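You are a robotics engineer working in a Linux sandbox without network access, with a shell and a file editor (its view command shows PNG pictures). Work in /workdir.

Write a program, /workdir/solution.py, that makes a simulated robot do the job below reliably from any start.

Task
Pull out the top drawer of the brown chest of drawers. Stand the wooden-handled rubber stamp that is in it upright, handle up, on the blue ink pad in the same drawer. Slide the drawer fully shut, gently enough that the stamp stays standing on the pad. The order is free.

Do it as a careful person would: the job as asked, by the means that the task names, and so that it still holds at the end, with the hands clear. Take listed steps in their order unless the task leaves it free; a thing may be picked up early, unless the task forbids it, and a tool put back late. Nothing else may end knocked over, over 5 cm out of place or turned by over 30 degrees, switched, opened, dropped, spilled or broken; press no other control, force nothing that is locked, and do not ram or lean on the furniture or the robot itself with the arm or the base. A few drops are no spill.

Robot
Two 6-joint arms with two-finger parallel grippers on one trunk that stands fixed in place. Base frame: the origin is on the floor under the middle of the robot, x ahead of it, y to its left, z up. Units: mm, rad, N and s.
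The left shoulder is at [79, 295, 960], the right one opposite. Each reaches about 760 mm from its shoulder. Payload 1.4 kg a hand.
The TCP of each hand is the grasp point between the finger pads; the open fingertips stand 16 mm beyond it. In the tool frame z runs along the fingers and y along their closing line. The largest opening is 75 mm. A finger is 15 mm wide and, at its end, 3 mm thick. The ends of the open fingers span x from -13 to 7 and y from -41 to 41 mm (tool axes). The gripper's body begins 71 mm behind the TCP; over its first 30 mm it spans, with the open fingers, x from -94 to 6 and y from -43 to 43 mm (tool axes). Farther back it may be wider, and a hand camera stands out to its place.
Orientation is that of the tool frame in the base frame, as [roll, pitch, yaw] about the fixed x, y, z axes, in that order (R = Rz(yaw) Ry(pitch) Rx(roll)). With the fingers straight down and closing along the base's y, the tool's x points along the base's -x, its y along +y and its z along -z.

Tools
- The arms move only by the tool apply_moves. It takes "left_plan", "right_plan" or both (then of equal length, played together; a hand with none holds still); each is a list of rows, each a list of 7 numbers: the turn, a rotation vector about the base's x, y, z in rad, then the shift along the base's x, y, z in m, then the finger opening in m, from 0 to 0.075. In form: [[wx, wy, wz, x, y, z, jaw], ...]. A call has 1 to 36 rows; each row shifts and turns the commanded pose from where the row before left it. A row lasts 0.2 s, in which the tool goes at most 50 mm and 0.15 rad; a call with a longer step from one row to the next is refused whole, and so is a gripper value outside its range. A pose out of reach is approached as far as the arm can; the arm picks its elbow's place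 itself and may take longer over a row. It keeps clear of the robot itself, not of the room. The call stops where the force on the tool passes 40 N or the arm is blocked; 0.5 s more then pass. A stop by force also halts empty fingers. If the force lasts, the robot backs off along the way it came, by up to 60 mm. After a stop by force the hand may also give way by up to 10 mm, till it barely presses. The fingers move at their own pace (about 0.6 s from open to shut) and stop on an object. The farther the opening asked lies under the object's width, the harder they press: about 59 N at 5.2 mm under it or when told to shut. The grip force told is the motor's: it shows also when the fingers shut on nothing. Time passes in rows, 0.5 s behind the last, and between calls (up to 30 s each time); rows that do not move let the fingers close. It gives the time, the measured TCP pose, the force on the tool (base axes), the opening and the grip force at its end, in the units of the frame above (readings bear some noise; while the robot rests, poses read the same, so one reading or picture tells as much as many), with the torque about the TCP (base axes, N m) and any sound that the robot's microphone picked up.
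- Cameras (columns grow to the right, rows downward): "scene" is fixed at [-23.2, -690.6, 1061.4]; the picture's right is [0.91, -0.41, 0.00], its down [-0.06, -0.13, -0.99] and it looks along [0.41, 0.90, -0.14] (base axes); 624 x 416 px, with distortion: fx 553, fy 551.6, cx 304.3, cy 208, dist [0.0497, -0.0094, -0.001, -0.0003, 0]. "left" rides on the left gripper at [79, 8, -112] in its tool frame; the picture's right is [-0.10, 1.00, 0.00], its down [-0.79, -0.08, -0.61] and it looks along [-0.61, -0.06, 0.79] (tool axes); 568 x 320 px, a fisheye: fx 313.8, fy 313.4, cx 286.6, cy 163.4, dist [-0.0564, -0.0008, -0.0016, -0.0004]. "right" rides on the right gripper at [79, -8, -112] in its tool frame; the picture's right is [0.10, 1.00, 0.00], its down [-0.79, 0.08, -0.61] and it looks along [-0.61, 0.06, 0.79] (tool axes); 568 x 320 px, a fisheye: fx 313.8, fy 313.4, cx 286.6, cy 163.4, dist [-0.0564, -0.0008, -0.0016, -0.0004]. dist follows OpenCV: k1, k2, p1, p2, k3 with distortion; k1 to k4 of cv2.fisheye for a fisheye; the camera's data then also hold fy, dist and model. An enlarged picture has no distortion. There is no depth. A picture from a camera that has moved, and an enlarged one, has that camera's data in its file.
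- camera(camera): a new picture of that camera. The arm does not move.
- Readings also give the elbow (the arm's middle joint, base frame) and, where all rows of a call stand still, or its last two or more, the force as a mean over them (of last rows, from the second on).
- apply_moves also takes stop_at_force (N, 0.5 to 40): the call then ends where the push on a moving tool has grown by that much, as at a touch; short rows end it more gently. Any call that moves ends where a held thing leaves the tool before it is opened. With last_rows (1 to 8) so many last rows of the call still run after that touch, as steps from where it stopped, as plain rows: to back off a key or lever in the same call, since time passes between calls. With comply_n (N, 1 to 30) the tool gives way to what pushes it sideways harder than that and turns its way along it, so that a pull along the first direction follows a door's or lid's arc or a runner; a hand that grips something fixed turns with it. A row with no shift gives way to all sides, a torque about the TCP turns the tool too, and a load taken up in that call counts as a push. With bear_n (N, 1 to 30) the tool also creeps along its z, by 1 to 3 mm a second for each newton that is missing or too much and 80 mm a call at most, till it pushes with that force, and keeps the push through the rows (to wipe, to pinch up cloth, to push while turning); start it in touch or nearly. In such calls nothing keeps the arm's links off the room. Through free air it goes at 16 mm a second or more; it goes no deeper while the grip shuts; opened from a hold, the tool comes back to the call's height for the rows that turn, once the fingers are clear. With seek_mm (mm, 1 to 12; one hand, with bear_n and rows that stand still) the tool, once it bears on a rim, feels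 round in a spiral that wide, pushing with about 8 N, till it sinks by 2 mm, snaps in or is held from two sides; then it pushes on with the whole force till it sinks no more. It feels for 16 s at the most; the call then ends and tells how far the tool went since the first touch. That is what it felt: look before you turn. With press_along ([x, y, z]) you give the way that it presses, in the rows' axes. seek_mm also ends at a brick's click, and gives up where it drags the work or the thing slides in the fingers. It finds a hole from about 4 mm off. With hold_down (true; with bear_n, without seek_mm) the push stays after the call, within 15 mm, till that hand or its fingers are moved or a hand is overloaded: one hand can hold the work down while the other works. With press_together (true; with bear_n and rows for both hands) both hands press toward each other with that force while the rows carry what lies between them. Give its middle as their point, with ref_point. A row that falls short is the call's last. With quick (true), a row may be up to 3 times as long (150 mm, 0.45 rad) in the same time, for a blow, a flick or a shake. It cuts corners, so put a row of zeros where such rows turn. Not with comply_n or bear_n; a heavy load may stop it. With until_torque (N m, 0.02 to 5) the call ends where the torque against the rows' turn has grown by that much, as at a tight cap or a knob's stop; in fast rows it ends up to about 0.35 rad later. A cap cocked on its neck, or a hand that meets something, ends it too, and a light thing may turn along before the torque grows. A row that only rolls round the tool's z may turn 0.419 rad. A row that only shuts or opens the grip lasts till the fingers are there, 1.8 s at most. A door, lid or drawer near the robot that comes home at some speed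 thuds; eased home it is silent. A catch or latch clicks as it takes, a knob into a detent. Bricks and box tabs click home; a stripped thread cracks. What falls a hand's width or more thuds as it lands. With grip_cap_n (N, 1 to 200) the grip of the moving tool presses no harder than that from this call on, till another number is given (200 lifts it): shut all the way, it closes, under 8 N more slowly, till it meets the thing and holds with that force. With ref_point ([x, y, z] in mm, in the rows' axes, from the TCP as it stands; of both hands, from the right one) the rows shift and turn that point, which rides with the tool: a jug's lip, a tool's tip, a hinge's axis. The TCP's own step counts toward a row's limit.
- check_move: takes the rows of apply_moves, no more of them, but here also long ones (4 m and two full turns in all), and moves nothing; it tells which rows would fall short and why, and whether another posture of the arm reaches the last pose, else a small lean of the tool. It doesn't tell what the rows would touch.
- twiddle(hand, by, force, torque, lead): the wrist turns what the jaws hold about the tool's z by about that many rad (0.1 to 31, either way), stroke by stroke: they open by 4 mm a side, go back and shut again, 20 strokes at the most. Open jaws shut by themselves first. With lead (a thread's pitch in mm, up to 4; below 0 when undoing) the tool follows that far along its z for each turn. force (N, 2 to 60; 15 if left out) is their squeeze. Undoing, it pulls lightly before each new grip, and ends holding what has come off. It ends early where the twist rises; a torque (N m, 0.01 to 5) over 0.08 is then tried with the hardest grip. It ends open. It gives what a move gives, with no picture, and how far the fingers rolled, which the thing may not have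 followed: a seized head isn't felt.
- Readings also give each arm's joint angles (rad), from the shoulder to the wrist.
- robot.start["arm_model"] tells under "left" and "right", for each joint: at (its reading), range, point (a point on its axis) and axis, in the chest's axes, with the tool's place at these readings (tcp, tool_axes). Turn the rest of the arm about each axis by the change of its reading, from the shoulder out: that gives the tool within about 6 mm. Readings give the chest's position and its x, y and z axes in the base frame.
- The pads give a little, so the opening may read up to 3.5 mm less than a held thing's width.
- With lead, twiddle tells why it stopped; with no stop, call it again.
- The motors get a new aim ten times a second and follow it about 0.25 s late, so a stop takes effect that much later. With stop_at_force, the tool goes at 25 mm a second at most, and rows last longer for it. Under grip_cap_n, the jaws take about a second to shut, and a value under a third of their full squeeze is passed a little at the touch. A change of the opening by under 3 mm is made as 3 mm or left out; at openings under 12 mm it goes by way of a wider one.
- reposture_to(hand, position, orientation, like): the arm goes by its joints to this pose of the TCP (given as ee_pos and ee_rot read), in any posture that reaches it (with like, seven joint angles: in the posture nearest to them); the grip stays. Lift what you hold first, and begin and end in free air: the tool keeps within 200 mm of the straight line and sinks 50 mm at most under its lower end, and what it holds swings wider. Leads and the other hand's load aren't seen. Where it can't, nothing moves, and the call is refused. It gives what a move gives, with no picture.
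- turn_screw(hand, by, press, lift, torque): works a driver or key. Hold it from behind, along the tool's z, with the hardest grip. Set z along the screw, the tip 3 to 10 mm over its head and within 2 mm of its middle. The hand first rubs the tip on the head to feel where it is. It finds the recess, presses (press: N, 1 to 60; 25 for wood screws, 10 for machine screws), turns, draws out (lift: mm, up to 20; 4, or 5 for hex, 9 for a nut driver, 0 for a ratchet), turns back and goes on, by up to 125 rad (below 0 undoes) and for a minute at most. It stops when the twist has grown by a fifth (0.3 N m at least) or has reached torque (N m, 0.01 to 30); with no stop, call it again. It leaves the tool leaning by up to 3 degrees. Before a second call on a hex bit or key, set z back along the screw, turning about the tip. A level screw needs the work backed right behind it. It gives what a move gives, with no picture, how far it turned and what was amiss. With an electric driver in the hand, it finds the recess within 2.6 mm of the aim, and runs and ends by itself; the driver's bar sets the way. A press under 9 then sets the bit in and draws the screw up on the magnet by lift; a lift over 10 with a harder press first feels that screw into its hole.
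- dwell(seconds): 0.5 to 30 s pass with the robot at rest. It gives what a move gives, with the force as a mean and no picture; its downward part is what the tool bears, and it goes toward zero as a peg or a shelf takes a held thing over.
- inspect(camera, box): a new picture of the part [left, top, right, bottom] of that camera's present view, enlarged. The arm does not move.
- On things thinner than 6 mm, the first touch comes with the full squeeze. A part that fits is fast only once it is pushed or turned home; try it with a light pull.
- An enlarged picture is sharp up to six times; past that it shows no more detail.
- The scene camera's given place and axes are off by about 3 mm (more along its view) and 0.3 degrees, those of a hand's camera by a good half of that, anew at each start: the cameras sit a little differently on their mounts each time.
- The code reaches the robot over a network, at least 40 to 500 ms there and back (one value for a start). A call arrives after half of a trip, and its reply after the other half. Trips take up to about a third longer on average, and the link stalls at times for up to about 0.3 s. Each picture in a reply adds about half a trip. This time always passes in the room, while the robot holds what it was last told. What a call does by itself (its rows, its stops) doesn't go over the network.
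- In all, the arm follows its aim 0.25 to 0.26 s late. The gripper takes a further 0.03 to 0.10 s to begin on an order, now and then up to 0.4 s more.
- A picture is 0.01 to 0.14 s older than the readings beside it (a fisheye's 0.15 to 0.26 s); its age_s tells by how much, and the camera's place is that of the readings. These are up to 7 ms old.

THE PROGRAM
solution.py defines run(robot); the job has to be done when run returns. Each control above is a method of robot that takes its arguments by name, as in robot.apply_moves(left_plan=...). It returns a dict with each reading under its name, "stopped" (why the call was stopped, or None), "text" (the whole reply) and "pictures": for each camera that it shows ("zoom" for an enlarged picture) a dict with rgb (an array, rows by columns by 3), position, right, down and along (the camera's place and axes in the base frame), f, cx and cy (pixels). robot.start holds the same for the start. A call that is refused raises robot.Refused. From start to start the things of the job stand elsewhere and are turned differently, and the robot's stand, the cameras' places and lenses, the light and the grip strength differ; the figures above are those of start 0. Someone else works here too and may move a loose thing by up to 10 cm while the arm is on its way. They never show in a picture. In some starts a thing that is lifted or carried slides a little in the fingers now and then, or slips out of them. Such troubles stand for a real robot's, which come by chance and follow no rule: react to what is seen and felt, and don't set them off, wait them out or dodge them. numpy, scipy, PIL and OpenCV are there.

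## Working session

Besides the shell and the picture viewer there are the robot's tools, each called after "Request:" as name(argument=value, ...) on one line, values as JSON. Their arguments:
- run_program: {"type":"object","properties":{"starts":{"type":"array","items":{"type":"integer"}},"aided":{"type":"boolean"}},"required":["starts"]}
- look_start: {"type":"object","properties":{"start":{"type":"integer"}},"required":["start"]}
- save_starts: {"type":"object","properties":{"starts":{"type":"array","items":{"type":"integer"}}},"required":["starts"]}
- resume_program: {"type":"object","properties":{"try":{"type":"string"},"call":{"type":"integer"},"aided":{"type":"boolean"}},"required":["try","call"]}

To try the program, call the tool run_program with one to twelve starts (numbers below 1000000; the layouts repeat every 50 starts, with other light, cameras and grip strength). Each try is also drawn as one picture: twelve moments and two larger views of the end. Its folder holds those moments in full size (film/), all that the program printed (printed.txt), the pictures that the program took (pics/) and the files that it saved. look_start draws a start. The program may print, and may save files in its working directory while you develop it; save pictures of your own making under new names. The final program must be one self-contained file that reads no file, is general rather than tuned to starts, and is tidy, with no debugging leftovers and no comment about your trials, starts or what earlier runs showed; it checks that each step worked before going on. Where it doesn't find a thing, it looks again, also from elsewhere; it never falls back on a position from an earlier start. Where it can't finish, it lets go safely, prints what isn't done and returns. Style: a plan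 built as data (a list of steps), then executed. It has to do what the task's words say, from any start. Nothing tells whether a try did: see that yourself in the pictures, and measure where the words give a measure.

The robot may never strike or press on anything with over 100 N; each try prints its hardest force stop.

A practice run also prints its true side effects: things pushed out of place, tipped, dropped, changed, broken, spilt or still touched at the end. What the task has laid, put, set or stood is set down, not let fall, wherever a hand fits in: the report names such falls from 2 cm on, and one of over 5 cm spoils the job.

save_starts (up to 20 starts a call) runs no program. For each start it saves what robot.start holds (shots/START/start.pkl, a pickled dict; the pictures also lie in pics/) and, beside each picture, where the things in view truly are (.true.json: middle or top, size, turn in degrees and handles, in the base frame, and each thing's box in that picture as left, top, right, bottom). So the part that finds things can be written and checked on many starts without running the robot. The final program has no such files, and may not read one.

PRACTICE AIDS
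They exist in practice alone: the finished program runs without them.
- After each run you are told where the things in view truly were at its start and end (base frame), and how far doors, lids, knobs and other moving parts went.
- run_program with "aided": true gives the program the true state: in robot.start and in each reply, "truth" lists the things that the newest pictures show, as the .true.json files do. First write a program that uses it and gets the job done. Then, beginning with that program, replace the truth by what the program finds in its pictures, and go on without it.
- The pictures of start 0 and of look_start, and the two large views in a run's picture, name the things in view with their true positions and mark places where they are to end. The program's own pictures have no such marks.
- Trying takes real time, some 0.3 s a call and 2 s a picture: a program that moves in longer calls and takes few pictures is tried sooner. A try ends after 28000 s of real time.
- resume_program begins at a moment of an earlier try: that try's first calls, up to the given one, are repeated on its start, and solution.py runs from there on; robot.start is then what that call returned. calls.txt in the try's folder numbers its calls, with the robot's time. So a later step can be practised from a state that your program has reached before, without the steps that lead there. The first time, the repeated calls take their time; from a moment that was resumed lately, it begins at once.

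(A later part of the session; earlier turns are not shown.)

```bash
cd /workdir/dev && ls && cat build.sh && wc -l p*.py && cat p1_core.py
```

```text
base.py
build.sh
camlib.py
data.py
dbg0.py
dbg1.py
e1.py
e2.py
e3.py
e4.py
e5.py
e6.py
e7.py
ed.py
kin.py
knob.py
knobdata.pkl
kv.pkl
lay.py
layouts.json
layouts2.json
lib.py
mont.py
old2_p3.py
old3_p1.py
old3_p3.py
old_p1.py
old_p2b.py
old_p3.py
p1_core.py
p2_view.py
p2a_chest.py
p2b_stub.py
p2b_things.py
p2b_try.py
p3_job.py
plan.py
quiet.py
t1.py
t10.py
t11.py
t12.py
t13.py
t14.py
t15.py
t16.py
t17.py
t18.py
t19.py
t2.py
t20.py
t21.py
t22.py
t23.py
t24.py
t25.py
t26.py
t27.py
t28.py
t29.py
t3.py
t30.py
t31.py
t32.py
t33.py
t34.py
t35.py
t36.py
t37.py
t38.py
t39.py
t4.py
t40.py
t41.py
t42.py
t43.py
t5.py
t6.py
t7.py
t8.py
t9.py
x1.py
x2.py
x3.py
x4.py
x5.py
x6.py
x7.py
x8.py
cd /workdir/dev; cat p1_core.py p2_view.py p2a_chest.py p2b_things.py p3_job.py dbg1.py "$@" > ../solution.py; python -c "import ast;ast.parse(open('/workdir/solution.py').read())"
  406 p1_core.py
   92 p2_view.py
   94 p2a_chest.py
   37 p2b_stub.py
  311 p2b_things.py
  287 p2b_try.py
  657 p3_job.py
   19 plan.py
 1903 total
"""Open the top drawer, stand the rubber stamp on the ink pad in it and shut the drawer again.

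Lengths are in mm and angles in rad. The chest's frame has its origin on the floor, midway under
the top knobs of the shut drawer, with u into the chest, v to the left and z up.
"""
from collections import Counter
from contextlib import suppress
from dataclasses import dataclass, replace
from functools import cache
from itertools import combinations, permutations, product

import cv2
import numpy as np
from scipy.optimize import least_squares, minimize
from scipy.sparse.csgraph import shortest_path
from scipy.spatial.transform import Rotation


class Trouble(Exception):
    """A step did not do what it should."""


# ---------------------------------------------------------------- geometry

UP = np.array([0.0, 0.0, 1.0])


def turn(axis, angle):
    """Rotation matrices about axis 0, 1 or 2, for an angle or an array of them."""
    i, j = (axis + 1) % 3, (axis + 2) % 3
    rot = np.zeros(np.shape(angle) + (3, 3))
    rot[..., axis, axis] = 1
    rot[..., i, i] = rot[..., j, j] = np.cos(angle)
    rot[..., j, i], rot[..., i, j] = np.sin(angle), -np.sin(angle)
    return rot


def attitudes(yaws, tilts, leans=(0,)):
    """Tool orientations for all these degrees of yaw, forward tilt and sideways lean."""
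    yaw, tilt, lean = np.radians(list(product(yaws, tilts, leans))).T
    return turn(2, yaw) @ turn(1, np.pi - tilt) @ turn(0, lean)


def rotvec(rot):
    return Rotation.from_matrix(rot).as_rotvec()


def rotmat(vector):
    return Rotation.from_rotvec(vector).as_matrix()


def spins(rots):
    """The rotation vectors that lead from each orientation to the next."""
    return rotvec(rots[1:] @ np.swapaxes(rots[:-1], 1, 2))


def norm(vectors):
    return np.linalg.norm(vectors, axis=-1)


def unit(vectors):
    return vectors / norm(vectors)[..., None]


def half_turns(angle):
    """The angle, less whole half turns."""
    return (angle + np.pi / 2) % np.pi - np.pi / 2


def box_gaps(points, boxes):
    """Distance of each point to the nearest box (x0, x1, y0, y1, z0, z1); below zero inside."""
    gaps = np.full(points.shape[:-1], np.inf)
    for box in np.array(boxes, float).reshape(-1, 6):
        over = np.maximum(box[::2] - points, points - box[1::2])
        gaps = np.minimum(gaps, norm(np.maximum(over, 0)) + np.minimum(over.max(-1), 0))
    return gaps


# ---------------------------------------------------------------- the robot's build

SHOULDERS = {"left": np.array([60.0, 300, 960]), "right": np.array([60.0, -300, 960])}
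OFFSET, UPPER_ARM, FOREARM, FOREARM_BEND, WRIST_LINK = 20.0, 264.0, 252.26, 1.3306, 74.0
TCP_TO_WRIST = np.array([-44.0, 0, -166.3])
FLANGE = turn(1, np.pi / 2)
JOINT_LOW = np.array([-2.0, -1.53, 0.43, -1.53, -1.4, -2.05])
JOINT_HIGH = np.array([2.0, 2.05, 3.05, 1.53, 1.4, 2.05])
JOINT_STIFFNESS = np.array([80, 80, 80, 11, 10, 10]) * 1e3
JOINT_LAG = np.array([3.2, 9, 7, 5, 6.5, 4.5]) / 1e3
PARKED = np.array([0, -0.6, 1.9, 1.35, 0, 0])
STAND = [(-200, 166, -433, 433, 795, 860), (-200, 60, -120, 120, 0, 795),
         (-110, 0, -80, 30, 860, 1800), (0, 125, 240, 360, 860, 1010),
         (0, 125, -360, -240, 860, 1010)]
OPEN = 75.0

# Balls (x, y, z, radius) that cover the tool. A finger's y counts from its inner face.
FINGER_BALLS = np.array([(4, 2, 13, 3), (-6, 2, 13, 3), (3, 3, 0, 4), (-19, 3, 0, 4),
                         (1, 6, -20, 7), (-18, 6, -20, 7), (-36, 6, -20, 7),
                         (-2, 10, -42, 11), (-32, 10, -42, 11), (-64, 10, -42, 11),
                         (-4, 12, -60, 14), (-32, 12, -60, 14), (-60, 12, -60, 14),
                         (-88, 12, -60, 14)], float)
HAND_BALLS = np.array([(x, y, -83, 24) for x in (-80, -45, -10) for y in (-25, 25)]
                      + [(-44, 0, z, 35) for z in (-115, -150, -180)]
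                      + [(10, 0, -120, 15), (35, 0, -120, 15), (58, 0, -120, 15),
                         (85, 0, -120, 29)], float)
ARM_RADIUS = 42.0


def linkage(hand, q):
    """TCP, tool orientation and points along the links for joint angles q."""
    swing, lift, elbow, pitch, side, roll = np.moveaxis(q, -1, 0)
    plane = turn(2, swing)
    fore = lift + elbow - np.pi / 2
    wrist_frame = plane @ turn(1, fore + pitch)
    shoulder = SHOULDERS[hand] + OFFSET * plane[..., 0]
    middle = shoulder + UPPER_ARM * (plane @ turn(1, lift))[..., 2]
    end = middle + FOREARM * (plane @ turn(1, fore + FOREARM_BEND))[..., 2]
    wrist = end + WRIST_LINK * wrist_frame[..., 0]
    rot = wrist_frame @ turn(2, side) @ turn(0, roll) @ FLANGE
    links = [shoulder + (middle - shoulder) * t for t in (0.7, 1)]
    links += [middle + (end - middle) * t for t in (0.25, 0.5, 0.75, 1)]
    links += [end + 40 * wrist_frame[..., 2], wrist + 62 * wrist_frame[..., 2]]
    return wrist - rot @ TCP_TO_WRIST, rot, np.stack(links, -2)


def joints_for(hand, tcp, rot):
    """Joint angles for tool poses; NaN where the arm is too short."""
    x, y, z = np.moveaxis(tcp + rot @ TCP_TO_WRIST - SHOULDERS[hand], -1, 0)
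    swing = np.arctan2(y, x)
    local = turn(2, -swing) @ rot @ FLANGE.T
    pitch = (np.arctan2(-local[..., 2, 0], local[..., 0, 0]) + np.pi / 2) % (2 * np.pi) - np.pi / 2
    out, up = np.hypot(x, y) - OFFSET - WRIST_LINK * np.cos(pitch), z + WRIST_LINK * np.sin(pitch)
    cosine = (out ** 2 + up ** 2 - UPPER_ARM ** 2 - FOREARM ** 2) / (2 * UPPER_ARM * FOREARM)
    bend = np.arccos(np.where(abs(cosine) <= 1, cosine, np.nan))
    lift = np.arctan2(out, up) - np.arctan2(FOREARM * np.sin(bend), UPPER_ARM + FOREARM * cosine)
    elbow = bend + np.pi / 2 - FOREARM_BEND
    return np.stack([swing, lift, elbow, pitch - lift - elbow + np.pi / 2,
                     np.arcsin(np.clip(local[..., 1, 0], -1, 1)),
                     np.arctan2(-local[..., 1, 2], local[..., 1, 1])], -1)


def joint_room(q):
    """How far the nearest joint is from its limit."""
    return np.nan_to_num(np.minimum(q - JOINT_LOW, JOINT_HIGH - q).min(-1), nan=-1)


def spare_reach(q):
    """By how much the elbow could still stretch the arm."""
    return (UPPER_ARM + FOREARM) * (1 - np.cos((q[..., 2] - np.pi / 2 + FOREARM_BEND) / 2))


def arm_balls(hand, q, jaw):
    """Centres and radii of balls that cover the arm and its tool."""
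    tcp, rot, links = linkage(hand, q)
    finger = FINGER_BALLS + [0, jaw / 2, 0, 0]
    tool = np.vstack([finger, finger * [1, -1, 1, 1], HAND_BALLS])
    centres = tcp[..., None, :] + tool[:, :3] @ np.swapaxes(rot, -1, -2)
    return (np.concatenate([centres, links], -2),
            np.r_[tool[:, 3], [ARM_RADIUS] * links.shape[-2]])


def springiness(hand, q, direction):
    """How far the joints (rad) and the TCP (mm) yield per newton along a direction."""
    nudged = linkage(hand, q[..., None, :] + 1e-4 * np.eye(6))[0]
    levers = (nudged - linkage(hand, q)[0][..., None, :]) @ direction / 1e-4
    return levers / JOINT_STIFFNESS, (levers ** 2 / JOINT_STIFFNESS).sum(-1)


# ---------------------------------------------------------------- the chest's build

KNOB_V, KNOB_ROWS, KNOB_SIZE = 201.0, (831.0, 632.0, 419.0, 191.0), 34.0
FACE_U, INNER_U, INNER_V, FLOOR_Z, TRAVEL = 25.0, 58.0, 335.0, 769.0, 343.0
CARCASS = [(12, 560, -405, 405, 926, 950), (25, 560, -400, 400, 0, 740),
           (25, 560, 350, 400, 0, 930), (25, 560, -400, -350, 0, 930)]
SURROUNDINGS = [(35, 560, -405, 405, 950, 1040), (10, 560, -900, -465, 0, 1800)]
DRAWER = [(25, 43, -378, 378, 740, 925), (43, 58, -350, 350, 740, 895),
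          (43, 500, 335, 350, 740, 895), (43, 500, -350, -335, 740, 895),
          (43, 500, -350, 350, 740, FLOOR_Z), (485, 500, -350, 350, 740, 925)]
CONTENTS = (INNER_U, 485, -INNER_V, INNER_V, FLOOR_Z, 852)
KNOBS = [(-8, 25, v - 17, v + 17, KNOB_ROWS[0] - 17, KNOB_ROWS[0] + 17) for v in (KNOB_V, -KNOB_V)]


@dataclass(frozen=True)
class Chest:
    """Where the chest stands and how far its top drawer is out."""
    x: float
    y: float
    yaw: float
    out: float = 0.0

    @property
    def axes(self):
        return turn(2, self.yaw)

    @property
    def inward(self):
        return self.axes[:, 0]

    def to_base(self, points):
        return np.asarray(points, float) @ self.axes.T + [self.x, self.y, 0]

    def from_base(self, points):
        return (points - np.array([self.x, self.y, 0])) @ self.axes

    def drawn_out(self, boxes):
        return [(u0 - self.out, u1 - self.out, *rest) for u0, u1, *rest in boxes]

    def obstacles(self):
        return CARCASS + SURROUNDINGS + self.drawn_out(DRAWER + KNOBS)

    def free_travel(self):
        """How far the drawer can come out and still keep off the robot's stand."""
        front = [(FACE_U, v, 830) for v in np.linspace(-378, 378, 64)]
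        front += [(-8, v + side, 830) for v in (KNOB_V, -KNOB_V) for side in (-17, 17)]
        outs = np.arange(TRAVEL + 1)
        points = self.to_base(front) - outs[:, None, None] * self.inward
        gaps = np.minimum.accumulate(box_gaps(points, STAND).min(1))
        return TRAVEL if gaps[-1] > 4 else outs[gaps > 14].max(initial=0)


# ---------------------------------------------------------------- moving an arm

def best_way(nodes, room):
    """The way from posture 0 to 1 that is short and roomy, and the least room on it."""
    def toll(rooms):
        return 1 + np.exp((48 - rooms) / 11)

    lengths = norm((nodes[:, None] - nodes) * [2, 2, 2, 1, 1, 0.7])
    costs, least = 0.3 + lengths * toll(np.maximum.outer(*[room(nodes)] * 2)), {}
    while True:
        before, way = shortest_path(costs, indices=1, return_predecessors=True)[1], [0]
        while way[-1] != 1:
            way.append(before[way[-1]])
        legs = set(zip(way, way[1:]))
        if legs <= set(least):
            return way, min(least[leg] for leg in legs)
        for a, b in legs - set(least):
            rooms = room(np.linspace(nodes[a], nodes[b], int(20 * lengths[a, b]) + 3))
            costs[a, b] = costs[b, a] = 0.3 + lengths[a, b] * toll(rooms).mean()
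            least[a, b] = least[b, a] = rooms.min()


class Arm:
    """One arm. `goal` holds the angles that its soft joints should have, `aim` what they were told."""

    def __init__(self, job, hand):
        self.job, self.hand, self.jaw = job, hand, OPEN
        self.goal = self.aim = self.joints
        self.camera = HandView(job.readings["pictures"][hand], *self.pose, OPEN)

    def read(self, name):
        return np.array(self.job.readings[f"{self.hand}_{name}"], float)

    @property
    def pose(self):
        return self.read("ee_pos"), Rotation.from_euler("xyz", self.read("ee_rot")).as_matrix()

    @property
    def joints(self):
        return joints_for(self.hand, *self.pose)

    @property
    def other(self):
        return next(arm for arm in self.job.arms if arm is not self)

    def clearance(self, q, boxes=None, jaw=None):
        """The least gap to the robot's stand and to boxes in the chest's frame."""
        centres, radii = arm_balls(self.hand, q, self.jaw if jaw is None else jaw)
        gaps = box_gaps(centres, STAND)
        if self.job.chest:
            boxes = self.job.obstacles() if boxes is None else boxes
            gaps = np.minimum(gaps, box_gaps(self.job.chest.from_base(centres), boxes))
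        return (gaps - radii).min(-1)

    def gap_to(self, q, other_q):
        """The least gap to the other arm."""
        centres, radii = arm_balls(self.hand, q, OPEN)
        gaps = np.full(centres.shape[:-1], np.inf)
        for centre, radius in zip(*arm_balls(self.other.hand, other_q, OPEN)):
            if radius > 20 or radius < 4:
                gaps = np.minimum(gaps, norm(centres - centre) - radius)
        return (gaps - radii).min(-1)

    def ease(self, tcp, rot, boxes=None, jaw=OPEN):
        """Spare room at tool poses, in mm; joints near their limits count as little room."""
        q = joints_for(self.hand, tcp, rot)
        ok, room = joint_room(q) > 0.03, np.full(q.shape[:-1], -np.inf)
        q = q[ok]
        room[ok] = np.min([250 * joint_room(q) - 12, spare_reach(q) - 5,
                           self.clearance(q, boxes, jaw), self.gap_to(q, PARKED) - 15], 0)
        return room

    def spaced(self, corners, step, spin=0.14):
        """Joint angles on straight lines through the corners, `step` mm and `spin` apart at most."""
        path = [corners[0]]
        for here, there in zip(corners, corners[1:]):
            tcps, rots, _ = linkage(self.hand, np.linspace(here, there, 21))
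            pace = max(norm(np.diff(tcps, axis=0)).max() / step, norm(spins(rots)).max() / spin)
            path += list(np.linspace(here, there, int(20 * pace) + 2)[1:])

    def command(self, aims, step=48, pause=0):
        """Take the aim through these joint angles. Raises Trouble if the arm is stopped."""
        aims = np.clip(aims, JOINT_LOW - 0.02, JOINT_HIGH + 0.02)
        if np.isnan(aims).any():
            raise Trouble(f"the {self.hand} arm does not reach that far")
        tcps, rots, _ = linkage(self.hand, self.spaced([self.aim, *aims], step))
        steps = np.c_[spins(rots), np.diff(tcps, axis=0) / 1e3].tolist() + [[0.0] * 6] * pause
        rows = [row + [self.jaw / 1e3] for row in steps]
        self.aim = aims[-1]
        for first in range(0, len(rows), 36):
            reply = self.job.call("apply_moves", **{f"{self.hand}_plan": rows[first:first + 36]})
            stop = reply["stopped"] or next((key for key in reply if "out of reach" in key), None)
            if stop:
                self.job.call("reposture_to", hand=self.hand, position=self.read("ee_pos").tolist(),
                              orientation=self.read("ee_rot").tolist(),
                              like=self.read("joint angles").tolist())
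                self.goal = self.aim = self.joints
                raise Trouble(f"the {self.hand} arm was stopped ({stop})")

    def trace(self, path):
        """Take the joints along a path, with the aim ahead of each by its friction."""
        sense, aims = np.clip((self.aim - self.joints) / JOINT_LAG, -1, 1), []
        for before, q in zip(path, path[1:]):
            sense = np.clip(sense + (q - before) / 0.002, -1, 1)
            aims.append(q + sense * JOINT_LAG)
        self.goal = path[-1]
        self.command(aims, pause=1)

    def roadmap(self, target):
        """Postures to pass through: the two ends, ways out of them, and random ones around."""
        ends, rng = np.array([self.joints, target]), self.job.rng
        tcps, rots, _ = linkage(self.hand, ends)
        exits = np.vstack([joints_for(self.hand, tcps + up * UP - back * rots[..., 2], rots)
                           for up, back in ((40, 0), (90, 0), (0, 50), (0, 100), (40, 40))])
        others = (rng.choice([*ends, ends.mean(0), PARKED], 500)
                  + rng.normal(size=(500, 6)) * rng.uniform(0.05, 0.45, (500, 1)))
        others = others[joint_room(others) > 0.05]
        return np.vstack([ends, PARKED, exits[joint_room(exits) > 0.03],
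                          others[self.clearance(others) > 25][:70]])

    def route(self, target):
        """Joint waypoints of a way to the target that is about as roomy as its ends, or more."""
        if np.isnan(target).any():
            raise Trouble(f"the {self.hand} arm does not reach that far")
        other_q = self.other.joints

        def room(q):
            return np.minimum(self.clearance(q), self.gap_to(q, other_q) - 15)

        for _ in range(4):
            nodes = self.roadmap(target)
            way, least = best_way(nodes, room)
            if least > min(15, *room(nodes[:2])) - 8:
                return [nodes[i] for i in way for _ in range(1 if i < 2 else 2)]
        raise Trouble(f"the {self.hand} arm has no clear way")

    def park(self, swing=0.0):
        parked = PARKED + swing * np.eye(6)[0]
        if abs(self.joints - parked).max() > 0.15:
            self.trace(self.spaced(self.route(parked), 32, 0.11))

    def travel(self, tcp, rot):
        """Go to a pose by any clear way, with the other arm parked."""
        self.other.park()
        self.trace(self.spaced(self.route(joints_for(self.hand, tcp, rot)), 32, 0.11))

    def come_near(self, tcp, rot, least):
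        """Go to a place behind this pose, farther than `least` if there is room. Gives the offset."""
        backs = -np.outer([least + 25, least + 12, least], rot[:, 2])
        back = backs[self.ease(tcp + backs, rot, jaw=self.jaw).clip(None, 20).argmax()]
        self.travel(tcp + back, rot)
        self.settle(3)
        return back

    def glide(self, tcps, rot=None, step=12):
        """Go straight through one or more points, turning evenly to `rot` on the way."""
        start, start_rot = self.pose
        tcps = np.vstack([start, tcps])
        spin = rotvec((linkage(self.hand, self.goal)[1] if rot is None else rot) @ start_rot.T)
        along = np.r_[0, np.cumsum(norm(np.diff(tcps, axis=0)) + 1e-6)]
        share = np.linspace(0, 1, int(max(along[-1] / step, norm(spin) / 0.08)) + 2)
        path = np.transpose([np.interp(share * along[-1], along, column) for column in tcps.T])
        self.trace(joints_for(self.hand, path, rotmat(share[:, None] * spin) @ start_rot))

    def settle(self, tolerance=2.0):
        """Lead the joints on until the tool rests at its goal."""
        for _ in range(3):
            miss, lead = self.goal - self.joints, self.aim - self.joints
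            distance = norm(linkage(self.hand, self.goal)[0] - self.pose[0])
            if distance < tolerance:
                return
            if distance > 25 or abs(lead).max() > 0.12:
                raise Trouble(f"something holds the {self.hand} hand back")
            lead = np.sign(miss) * np.maximum(JOINT_LAG, np.sign(miss) * lead)
            self.command([np.where(abs(miss) > 0.0015, self.goal + lead, self.aim)], pause=1)

    def relax(self):
        """Take the strain out of the joints, so that the tool stays put when it lets go."""
        self.command([self.joints], step=12)
        self.goal = self.joints

    def grip(self, jaw):
        """Move the fingers; gives the opening that they end at."""
        self.jaw = jaw
        self.command([self.aim], pause=1)
        return float(self.read("grip_width"))
```

```bash
cd /workdir/dev && cat p2_view.py p2a_chest.py
```

```text
# ---------------------------------------------------------------- pictures

# Corners of a finger (y counts from its inner face) and of the gripper's body, in the tool frame.
FINGER_CORNERS = np.array([[(x, y, z) for x in xs for y in (0, thick)] for xs, thick, z in
                           [((7, -8), 3, 16), ((7, -42), 12, -20), ((8, -100), 26, -55),
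                            ((8, -100), 26, -70)]], float)
BODY_CORNERS = np.array(list(product((8, -98), (-50, 50), (-62, -101))), float)


class View:
    """A picture and the camera that took it."""

    def __init__(self, picture):
        self.rgb = picture["rgb"]
        self.place = np.array(picture["position"], float)
        self.axes = rotmat(rotvec(np.transpose([picture[k] for k in ("right", "down", "along")])))
        self.focal = np.array([picture["f"], picture.get("fy", picture["f"])])
        self.centre = np.array([picture["cx"], picture["cy"]])
        self.fisheye = picture.get("model") == "fisheye"
        self.distortion = np.array(picture.get("dist", np.zeros(5)), float)

    def pixels(self, points):
        """Where points of the base frame lie in the picture."""
        local = (points - self.place) @ self.axes
        off_axis = norm(local[..., :2]) + 1e-9
        angle = np.minimum(np.arctan2(off_axis, local[..., 2]), 1.4)
        if self.fisheye:
            radius = angle * np.polyval([*self.distortion[3::-1], 1], angle ** 2)
        else:
            radius = np.tan(np.minimum(angle, 0.9))
            radius = radius * np.polyval([*self.distortion[1::-1], 1], radius ** 2)
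        return local[..., :2] * (radius / off_axis)[..., None] * self.focal + self.centre

    def rays(self, pixels):
        """Unit directions, in the base frame, of these pixels."""
        undistort = cv2.fisheye.undistortPoints if self.fisheye else cv2.undistortPoints
        flat = (np.reshape(pixels, (-1, 1, 2)) - self.centre) / self.focal
        flat = undistort(flat, np.eye(3), self.distortion).reshape(np.shape(pixels))
        return unit(np.concatenate([flat, np.ones_like(flat[..., :1])], -1)) @ self.axes.T

    def at_height(self, pixels, z):
        rays = self.rays(pixels)
        return self.place + rays * (z - self.place[2]) / rays[..., 2:]

    def lookup(self, image, points):
        """The image's values at points of the base frame; zero outside the picture."""
        column, row = np.moveaxis(np.rint(self.pixels(points)).astype(int), -1, 0)
        height, width = image.shape
        inside = (column >= 0) & (column < width) & (row >= 0) & (row < height)
        return image[row.clip(0, height - 1), column.clip(0, width - 1)] * inside


class HandView(View):
    """A hand camera's picture; `free` marks the pixels that the gripper leaves uncovered."""

    def __init__(self, picture, tcp, rot, jaw):
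        super().__init__(picture)
        self.tcp, self.rot = tcp, rot
        parts = [np.vstack(pair) + [0, jaw / 2, 0] for pair in zip(FINGER_CORNERS, FINGER_CORNERS[1:])]
        covered = np.zeros(self.rgb.shape[:2], np.uint8)
        for corners in parts + [part * [1, -1, 1] for part in parts] + [BODY_CORNERS]:
            edges = np.vstack([np.linspace(a, b, 6) for a, b in combinations(corners, 2)])
            outline = cv2.convexHull(np.rint(self.pixels(tcp + edges @ rot.T)).astype(np.int32))
            cv2.fillConvexPoly(covered, outline, 1)
        self.free = cv2.dilate(covered, np.ones((7, 7), np.uint8)) == 0

    @property
    def mount(self):
        return (self.place - self.tcp) @ self.rot

    def would_show(self, tcps, rots, points):
        """Which of the points this camera would have in sight from other tool poses."""
        in_tool = (points - tcps[:, None]) @ rots
        return self.lookup(self.free, self.tcp + in_tool @ self.rot.T)


def free_range(eyes, rays, boxes):
    """How far each ray goes from its eye before it meets a box."""
    ranges = np.full(rays.shape[:-1], 1e4)
    for box in np.array(boxes, float):
        low, high = (box[::2] - eyes) / (rays + 1e-9), (box[1::2] - eyes) / (rays + 1e-9)
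        entry = np.minimum(low, high).max(-1).clip(0)
        ranges = np.where(entry < np.maximum(low, high).min(-1), np.minimum(ranges, entry), ranges)
    return ranges


def grow(mask, by):
    """The mask, wider by so many pixels all round (narrower below zero)."""
    disc = cv2.getStructuringElement(cv2.MORPH_ELLIPSE, (2 * abs(by) + 1,) * 2)
    return (cv2.dilate if by > 0 else cv2.erode)(mask.astype(np.uint8), disc) > 0




# ---------------------------------------------------------------- finding the chest by its knobs

ALL_KNOBS = np.array([(0, v, z) for z in KNOB_ROWS for v in (KNOB_V, -KNOB_V)])


def knob_spots(view, radii=3.5 * 1.3 ** np.arange(7)):
    """Column, row and radius of the pale round spots that lie on reddish wood, clearest first."""
    red, green, blue = cv2.split(np.log(view.rgb.astype(np.float32) + 6))
    peaks = []
    for radius in radii:
        shifts = np.rint(1.7 * radius * turn(2, np.arange(12) * np.pi / 6)[:, :2, 0]).astype(int)
        disc = grow(np.pad([[1]], round(radius)), round(radius)).astype(np.float32)

        def around(image, rank):
            soft = cv2.GaussianBlur(image, (0, 0), 0.3 * radius)
            return np.sort([np.roll(soft, shift, (0, 1)) for shift in shifts], 0)[rank]

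        wood = around(red - green, 2)
        pale = wood - cv2.filter2D(red - green, -1, disc / disc.sum())
        bright = cv2.filter2D(blue, -1, disc / disc.sum()) - around(blue, 8)
        score = (pale + 0.25 * bright) * ((wood > 0.1) & (pale > 0.04) & (bright > 0.1))
        for row, column in np.argwhere((score > 0.12) & (score == cv2.dilate(score, np.ones((5, 5))))):
            peaks.append((score[row, column] * radius ** 0.25, column, row, radius))
    spots = np.empty((0, 3))
    for _, *spot in sorted(peaks, reverse=True):
        if (norm(spots[:, :2] - spot[:2]) > 1.5 * (spots[:, 2] + spot[2])).all():
            spots = np.vstack([spots, spot])
    return spots[:20]


class KnobView:
    """The spots in a picture that may be knobs, and how far its camera's pose can be trusted."""

    def __init__(self, view):
        spots = np.vstack([knob_spots(view), (0, 0, 1)])
        self.place, self.rays = view.place, view.rays(spots[:, :2])
        self.distances = KNOB_SIZE / 2 * view.focal[0] / spots[:, 2]
        self.doubt = np.repeat((0.04, 8) if view.fisheye else (0.005, 3), 3)

    def guesses(self):
        """The chests that pairs of spots would belong to."""
        reaches = (np.array(KNOB_ROWS)[:, None] - self.place[2]) / self.rays[:, 2]
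        fitting = (reaches > 0.5 * self.distances) & (reaches < 1.6 * self.distances)
        for left, right in permutations((self.place + reaches[..., None] * self.rays)[fitting], 2):
            x, y, _ = left - right
            if abs(np.hypot(x, y) - 2 * KNOB_V) < 50 and y > 100:
                yield Chest(*(left + right)[:2] / 2, np.arctan2(-x, y))

    def pairs(self, chest):
        """Which knobs and spots go together, once the camera's axes are turned a little to suit."""
        lines = chest.to_base(ALL_KNOBS) - self.place
        wanted, ratios = unit(lines), norm(lines)[:, None] / self.distances
        turns = np.cross(self.rays, wanted[:, None]).reshape(-1, 3)
        turns = np.vstack([np.zeros(3), turns[norm(turns) < 3 * self.doubt[0] + 0.03]])
        turned = self.rays + np.cross(turns[:, None], self.rays)
        gaps = norm(turned[:, None] - wanted[:, None]) + ((ratios < 0.5) | (ratios > 1.6))
        merits = (1 - gaps.min(-1) / 0.05).clip(0).sum(-1) - (norm(turns) / 0.12) ** 2
        gaps = gaps[merits.argmax()]
        knobs = np.flatnonzero(gaps.min(-1) < 0.05)
        return merits.max(), knobs, gaps.argmin(-1)[knobs]

    def errors(self, chest, slip, knobs, spots):
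        """Misses of the paired knobs, if the camera's pose is off by `slip` times the doubt."""
        spin, shift = np.split(slip * self.doubt, 2)
        wanted = unit(chest.to_base(ALL_KNOBS[knobs]) - self.place - shift)
        return (self.rays[spots] @ rotmat(spin).T - wanted) / 0.004


def fit_chest(views, chest):
    """Adjust a guess to all views. Gives the chest and how many knobs bear it out."""
    def errors(x):
        misses = [view.errors(Chest(*x[:3]), slip, *pair[1:])
                  for view, slip, pair in zip(views, x[3:].reshape(-1, 6), pairs)]
        misses = np.vstack(misses)
        return np.r_[(misses / np.sqrt(1 + norm(misses)[:, None] ** 2 / 8)).ravel(), x[3:]]

    for _ in range(2):
        pairs = [view.pairs(chest) for view in views]
        slips = np.zeros(6 * len(views))
        for slip, view, (_, knobs, spots) in zip(slips.reshape(-1, 6), views, pairs):
            turns = np.cross(view.rays[spots], unit(chest.to_base(ALL_KNOBS[knobs]) - view.place))
            slip[:3] = turns.sum(0) / max(len(turns), 1) / view.doubt[0] * (view.doubt[0] > 0.01)
        fit = least_squares(errors, np.r_[chest.x, chest.y, chest.yaw, slips],
                            x_scale=np.r_[10, 10, 0.03, np.ones_like(slips)], max_nfev=30)
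        chest = Chest(*fit.x[:3])
    return chest, sum(len(pair[1]) for pair in pairs) - fit.cost / 4


def find_chest(views):
    guesses = [chest for view in views for chest in view.guesses()]
    guesses.sort(key=lambda chest: -sum(view.pairs(chest)[0] for view in views))
    return max((fit_chest(views, chest) for chest in guesses[:8]), key=lambda fit: fit[1], default=(None, 0))
```

```bash
cd /workdir/dev && cat p2b_things.py
```

```text
# ---------------------------------------------------------------- finding the things in the drawer

HEAD_Z, HEAD_SIZE = 66.0, 29.0
PAD_HEIGHT, FELT_SIZE = 13.5, np.array([102.0, 64.0])
INSIDE = [(INNER_U, depth, -INNER_V, INNER_V, FLOOR_Z, top) for depth, top in ((300, 885), (500, 850))]


@dataclass(frozen=True)
class Pose:
    """The middle of the stamp's head or of the pad's felt, and its axes (x along the long side)."""
    place: np.ndarray
    rot: np.ndarray

    @property
    def yaw(self):
        return np.arctan2(self.rot[1, 0], self.rot[0, 0])

    @property
    def upright(self):
        return self.rot[2, 2] > 0.7

    def carry(self, points):
        return self.place + np.asarray(points) @ self.rot.T

    def own(self, points):
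        return (points - self.place) @ self.rot


@dataclass(frozen=True)
class Fit:
    """A fitted pose, how well its outline matches, the share in sight, and how odd the pose is."""
    pose: Pose
    match: float
    shown: float
    oddity: float
    cost: float

    @property
    def quality(self):
        return self.match * min(self.shown / 0.6, 1) - self.oddity / 40


def slab(length, width, *heights):
    return np.array(list(product((-length / 2, 0, length / 2), (-width / 2, 0, width / 2), heights)))


def lathed(*profile):
    ring = turn(2, np.arange(16) * np.pi / 8)[..., 0]
    return np.vstack([radius * ring + height * UP for height, radius in profile])


class Thing:
    """Convex parts of one colour, `vague` parts that may show others, and the ways it can rest.

    A rest is an orientation and the height that the thing's origin then has.
    """

    def __init__(self, name, plain, vague, origin, rests):
        self.name, self.rests = name, rests
        self.points = np.vstack([*vague, *plain]) - origin * UP
        self.cuts = np.cumsum([len(part) for part in (*vague, *plain)])[:-1]
        self.values = [1] * len(vague) + [2] * len(plain)

    def draw(self, pixels, size):
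        """The silhouette for these pixels of its points: 2 on plain parts, 1 on vague ones."""
        mask = np.zeros(size, np.uint8)
        for part, value in zip(np.split(np.rint(16 * pixels).astype(np.int32), self.cuts), self.values):
            cv2.fillConvexPoly(mask, cv2.convexHull(part), value, shift=4)
        return mask

    def at_rest(self, pose, lift=0.0):
        """The nearest pose in which it rests on the drawer's floor, or `lift` above that."""
        rest, height = max(self.rests, key=lambda rest: pose.rot[2] @ rest[0][2])
        righting = rotmat(np.cross(pose.rot @ rest[2], UP))
        return Pose(np.r_[pose.place[:2], height + lift], righting @ pose.rot)


STAMP = Thing("stamp", [slab(62, 30, 18), lathed((18, 9), (29, 6.5)), lathed((29, 6.5), (47, 7.7)),
                        lathed((47, 7.7), (61, 15), (73, 13.8), (78, 4.5))],
              [slab(62, 30, 4, 18)], HEAD_Z,
              [(np.eye(3), FLOOR_Z + HEAD_Z), (turn(0, np.pi / 2), FLOOR_Z + 15), (turn(1, -1.9), FLOOR_Z + 15)])
PAD = Thing("ink pad", [slab(*FELT_SIZE, 0)], [], 0, [(np.eye(3), FLOOR_Z + PAD_HEIGHT)])


def total(image, mask):
    return cv2.mean(image, mask)[0] * cv2.countNonZero(mask)


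def lenient(errors):
    """Errors that count less and less beyond two standard deviations."""
    return 2 * np.sqrt(np.log1p(np.square(errors) / 4))


def shadow_tint(tint, darkness, lining):
    """The tint of the drawer's white lining, which grows with the depth of the shadow on it."""
    tints, depths = tint[lining], darkness[lining]
    curve = np.minimum(0.2 * darkness, 0.14)
    for depth in np.arange(0.1, 1.5, 0.1):
        alike = np.sort(tints[abs(depths - depth) < 0.08])
        if len(alike) > 2000:
            curve = np.maximum(curve, alike[-2000] * (darkness / depth).clip(None, 1))
    return curve.clip(0).astype(np.float32)


class Sight:
    """What a hand camera shows of the open drawer: maps from -1 (no) over 0 (hidden) to 1 (yes)."""

    def __init__(self, view, chest, stamp=None):
        self.view, self.chest = view, chest
        height, width = view.free.shape
        grid = np.stack(np.meshgrid(np.arange(1.5, width, 4), np.arange(1.5, height, 4)), -1)
        eye, rays = chest.from_base(view.place), view.rays(grid) @ chest.axes
        ranges = free_range(eye, rays, chest.obstacles())
        inside = box_gaps(eye + rays * ranges[..., None], chest.drawn_out(INSIDE)) < 1
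        inside, near = cv2.resize(inside.astype(np.uint8), (width, height)), np.zeros_like(view.free)
        if stamp:
            clear = cv2.resize(ranges, (width, height)) > norm(stamp.place - view.place) - 10
            near = grow(self.outline(STAMP, stamp), 25) & grow(clear, -10)
        self.sure = (grow(inside, -10) | near) & view.free
        self.maybe = (grow(inside, 20) | near) & view.free
        lining = self.sure & ~near
        if lining.sum() < 2000:
            lining, self.sure, self.maybe = view.free, np.zeros_like(near), np.zeros_like(near)

        soft = cv2.GaussianBlur(view.rgb.astype(np.float32), (0, 0), 1)
        logs = np.log(soft + 8)
        lit = lining & (logs[..., 1] > np.percentile(logs[lining, 1], 90) - 0.1)
        red, green, blue = cv2.split(logs - np.median(logs[lit], axis=0))
        warm = red - 0.6 * green - 0.4 * blue
        self.yellow = 2 * green - red - blue > 0.28
        self.dim = cv2.morphologyEx(green, cv2.MORPH_CLOSE, np.ones((71, 71))) - green > 0.8
        felt = self.known(blue - red, 0.17, 0.4)
        wood = self.known(warm - shadow_tint(warm, -green, lining), 0.055, 0.35)
        reddish = (wood > 0) & (green - blue < 0.54 * (red - blue))
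        murky = (wood < 0) & (felt < 0) & ((green < -1.5) | ((green < -0.85) & (warm > 0.06)))
        wood[grow(self.yellow, 2) | reddish | murky] = 0
        shaded = near & view.free & self.dim & (warm > 0.09) & ~reddish
        if shaded.sum() > 2 * (wood[near] > 0).sum():
            wood[shaded] = 1
        self.maps = {STAMP: wood, PAD: felt}
        slope = norm(np.dstack([cv2.Sobel(soft, -1, *order) for order in ((1, 0), (0, 1))])) / 8
        ridge = slope / np.maximum(cv2.dilate(slope, np.ones((5, 5))), 2.5 + 0.02 * soft[..., 1])
        self.edges = (ridge ** 2 - 0.3) * self.maybe

    def known(self, value, least, share):
        """Where the value passes both `least` and a share of its nearby peak."""
        limit = np.maximum(least, share * cv2.dilate(cv2.blur(value, (3, 3)), np.ones((7, 7))))
        score = (2 * (value / limit - 1)).clip(-1, 1)
        return np.where(self.sure, score, score.clip(0) * self.maybe).astype(np.float32)

    def outline(self, thing, pose):
        return thing.draw(self.view.pixels(pose.carry(thing.points)), self.view.free.shape) > 0

    def hide_behind(self, stamp):
        """Take no notice of the felt where the stamp covers it."""
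        lower = replace(stamp, place=stamp.carry(-4 * UP))
        self.maps[PAD][grow(self.outline(STAMP, stamp) | self.outline(STAMP, lower), 3)] = 0

    def patches(self, mask):
        """Pixels of the mask's patches that have about the size of a thing, largest first."""
        count, labels = cv2.connectedComponents(grow(mask & self.sure, 2).astype(np.uint8))
        found = []
        for label in range(1, count):
            pixels = np.argwhere((labels == label) & mask)[:, ::-1].astype(float)
            span = self.view.at_height(pixels.mean(0), FLOOR_Z + 25) - self.view.place
            area = len(pixels) * min(norm(span), 800) ** 2 / self.view.focal.prod()
            if len(pixels) > 25 and 250 < area < 12000:
                found.append((area, pixels))
        return [pixels for _, pixels in sorted(found, key=lambda patch: -patch[0])]

    def centred(self, thing, rot, height, pixels):
        """A pose near this height that puts the thing's silhouette over the pixels."""
        view, reaches = self.view, np.arange(100, 800, 4.0)
        pose = Pose(view.place + 250 * view.rays(pixels.mean(0)), rot)
        for _ in range(3):
            own = np.argwhere(self.outline(thing, pose) & self.sure)[:, ::-1]
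            if not len(own):
                break
            ray = view.rays(view.pixels(pose.place) + pixels.mean(0) - own.mean(0))
            by_size = norm(pose.place - view.place) * np.sqrt(0.8 * len(own) / len(pixels))
            misfit = np.hypot((view.place[2] + reaches * ray[2] - height) / 8, np.log(reaches / by_size) / 0.2)
            pose = Pose(view.place + reaches[misfit.argmin()] * ray, rot)
        return pose

    def shifted(self, thing, pose, reach):
        """The pose, moved across the line of sight by up to `reach` mm to cover the most of its map."""
        view, distance = self.view, norm(pose.place - self.view.place)
        by = int(reach * view.focal[0] / distance)
        gains = np.pad(np.maximum(self.maps[thing], 0.35 * self.maps[thing]), by)
        cover = cv2.matchTemplate(gains, self.outline(thing, pose).astype(np.float32), cv2.TM_CCORR)
        shift = np.subtract(cv2.minMaxLoc(cover)[3], by)
        return replace(pose, place=view.place + distance * view.rays(view.pixels(pose.place) + shift))

    def fit(self, thing, start, prior, tries=600):
        """Fit a thing's silhouette to its map and to the edges; `prior` gives a pose's errors."""
        view = self.view
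        pixels = view.pixels(start.carry(thing.points))
        extent = max(np.ptp(pixels, axis=0).max(), 10)
        side, zoom = int(1.6 * extent) + 20, 200 / extent
        corner = np.rint((pixels.min(0) + pixels.max(0) - side) / 2)
        crop = np.c_[zoom * np.eye(2), zoom * (0.5 - corner) - 0.5]
        window, edges = (cv2.warpAffine(image, crop, (int(side * zoom),) * 2)
                         for image in (self.maps[thing], self.edges))
        gains, losses = window.clip(0) / (120 * zoom), window.clip(None, 0) / (340 * zoom)
        line = start.place - view.place
        across = unit(np.cross(line, view.axes[:, 1]))
        steps = np.array([across * norm(line), np.cross(line, across), 3 * line]) / 60

        def pose_for(x):
            return Pose(start.place + x[:3] @ steps, rotmat(x[3:] * [0.05, 0.05, 0.2]) @ start.rot)

        def draw(pose):
            pixels = view.pixels(pose.carry(thing.points))
            return thing.draw((pixels - corner + 0.5) * zoom - 0.5, window.shape)

        def cost(x, sharpness):
            pose = pose_for(x)
            mask = draw(pose)
            rim = (cv2.erode(mask, None) == 0) * mask
            return (np.square(prior(pose)).sum() / 2 - total(gains, mask) - total(losses, mask >> 1)
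                    - sharpness * total(edges, rim))

        x = np.zeros(6)
        for size, sharpness in ((1, 0), (0.8, 0.04), (-0.4, 0.04)):
            options = dict(initial_simplex=x + size * np.eye(7, 6, -1), maxfev=tries // 3, xatol=0.03, fatol=0.02)
            result = minimize(cost, x, (sharpness,), "Nelder-Mead", options=options)
            x = result.x
        pose = pose_for(x)
        mask = draw(pose)
        hits, misses = (window[mask > 0] > 0).sum(), (window[mask > 1] < 0).sum()
        strays = (window[grow(mask, 25) & (mask == 0)] > 0).sum()
        shown = np.count_nonzero(window[mask > 0]) / max(np.count_nonzero(mask), 1)
        return Fit(pose, hits / (hits + misses + strays + 1), shown, np.square(prior(pose)).sum() / 2, result.fun)

    def level(self, resting):
        """The prior for a thing that rests as high and as level as in this pose."""
        def errors(pose):
            doubt = np.hypot(4, 0.04 * norm((pose.place - self.view.tcp)[:2]))
            return np.r_[(pose.place - resting.place)[2] / doubt, (pose.rot[2] - resting.rot[2]) / 0.045]
        return errors

    def search(self, thing):
        """The best fit anywhere in the drawer, if there is a fair one."""
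        fits = []
        for rank, (rest, height) in enumerate(thing.rests):
            prior = self.level(Pose(height * UP, rest))
            for pixels in self.patches(self.maps[thing] > 0)[:3]:
                starts = [self.centred(thing, turn(2, yaw) @ rest, height, pixels)
                          for yaw in np.arange(8 if rank else 4) * np.pi / 4]
                rough = min((self.fit(thing, start, prior, 150) for start in starts), key=lambda fit: fit.cost)
                fit = self.fit(thing, rough.pose, prior)
                u, v, _ = self.chest.from_base(fit.pose.place)
                if INNER_U - 15 < u + self.chest.out < 520 and abs(v) < INNER_V + 20:
                    fits.append(replace(fit, oddity=fit.oddity + 3 * bool(rank)))
            if any(fit.quality > 0.8 for fit in fits):
                break
        return max((fit for fit in fits if fit.quality > 0.25), key=lambda fit: fit.quality, default=None)

    def everything(self):
        """The fits for those of the stamp and the pad that are in sight."""
        stamp = self.search(STAMP)
        if stamp and stamp.quality > 0.5:
            self.hide_behind(stamp.pose)
        return {thing: fit for thing, fit in ((STAMP, stamp), (PAD, self.search(PAD))) if fit}

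    def follow(self, thing, guess, reach):
        """The fit for a thing that should rest within `reach` mm of the guess."""
        level = self.level(guess)

        def errors(pose):
            return np.r_[level(pose), lenient((pose.place - guess.place)[:2] / (reach / 3)),
                         lenient(rotvec(pose.rot @ guess.rot.T)[2] / 0.08)]

        return min((self.fit(thing, start, errors) for start in (guess, self.shifted(thing, guess, reach))),
                   key=lambda fit: fit.cost)

    def find_again(self, thing, guess, reach):
        """The thing's pose, near the guess or else anywhere; None if the guess is out of sight."""
        fit = self.follow(thing, guess, reach)
        print('again', thing.name, round(fit.match, 2), round(fit.shown, 2), fit.pose.place - guess.place)
        hidden = fit.shown < (0.15 if fit.match > 0.6 else 0.25)
        if hidden and norm(fit.pose.place - guess.place) < 25:
            return None
        if hidden or fit.match < 0.6:
            fit = self.search(thing)
            if not fit or fit.match < 0.6 or fit.quality < 0.4:
                raise Trouble(f"the {thing.name} is not where it was")
        return fit.pose

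    def in_hand(self, guess):
        """The fit for the stamp in the fingers, where it may have slid down or swung from the guess."""
        tool = self.view.rot

        def errors(pose):
            shift, spin = pose.place - guess.place, rotvec(pose.rot @ guess.rot.T)
            slid = min(shift[2], 0)
            return np.r_[(shift - slid * UP) / 3, shift @ tool[:, 1] / 2,
                         lenient(np.r_[slid / 5, spin @ tool / [0.07, 0.14, 0.1]])]

        starts = [Pose(guess.place - slid * UP, rotmat(swing * tool[:, 1]) @ guess.rot)
                  for slid, swing in ((0, 0), (12, 0), (0, -0.3), (0, 0.3))]
        return min((self.fit(STAMP, start, errors) for start in starts), key=lambda fit: fit.cost)

    def tape_measure(self):
        """Where the black and yellow tape measure stands, if it is in sight."""
        for pixels in self.patches((self.dim | self.yellow) & ~grow(self.maps[STAMP] > 0, 2)):
            if self.yellow[tuple(pixels.astype(int).T[::-1])].sum() > 6:
                return self.view.at_height(pixels.mean(0), FLOOR_Z + 36)
        return None
```

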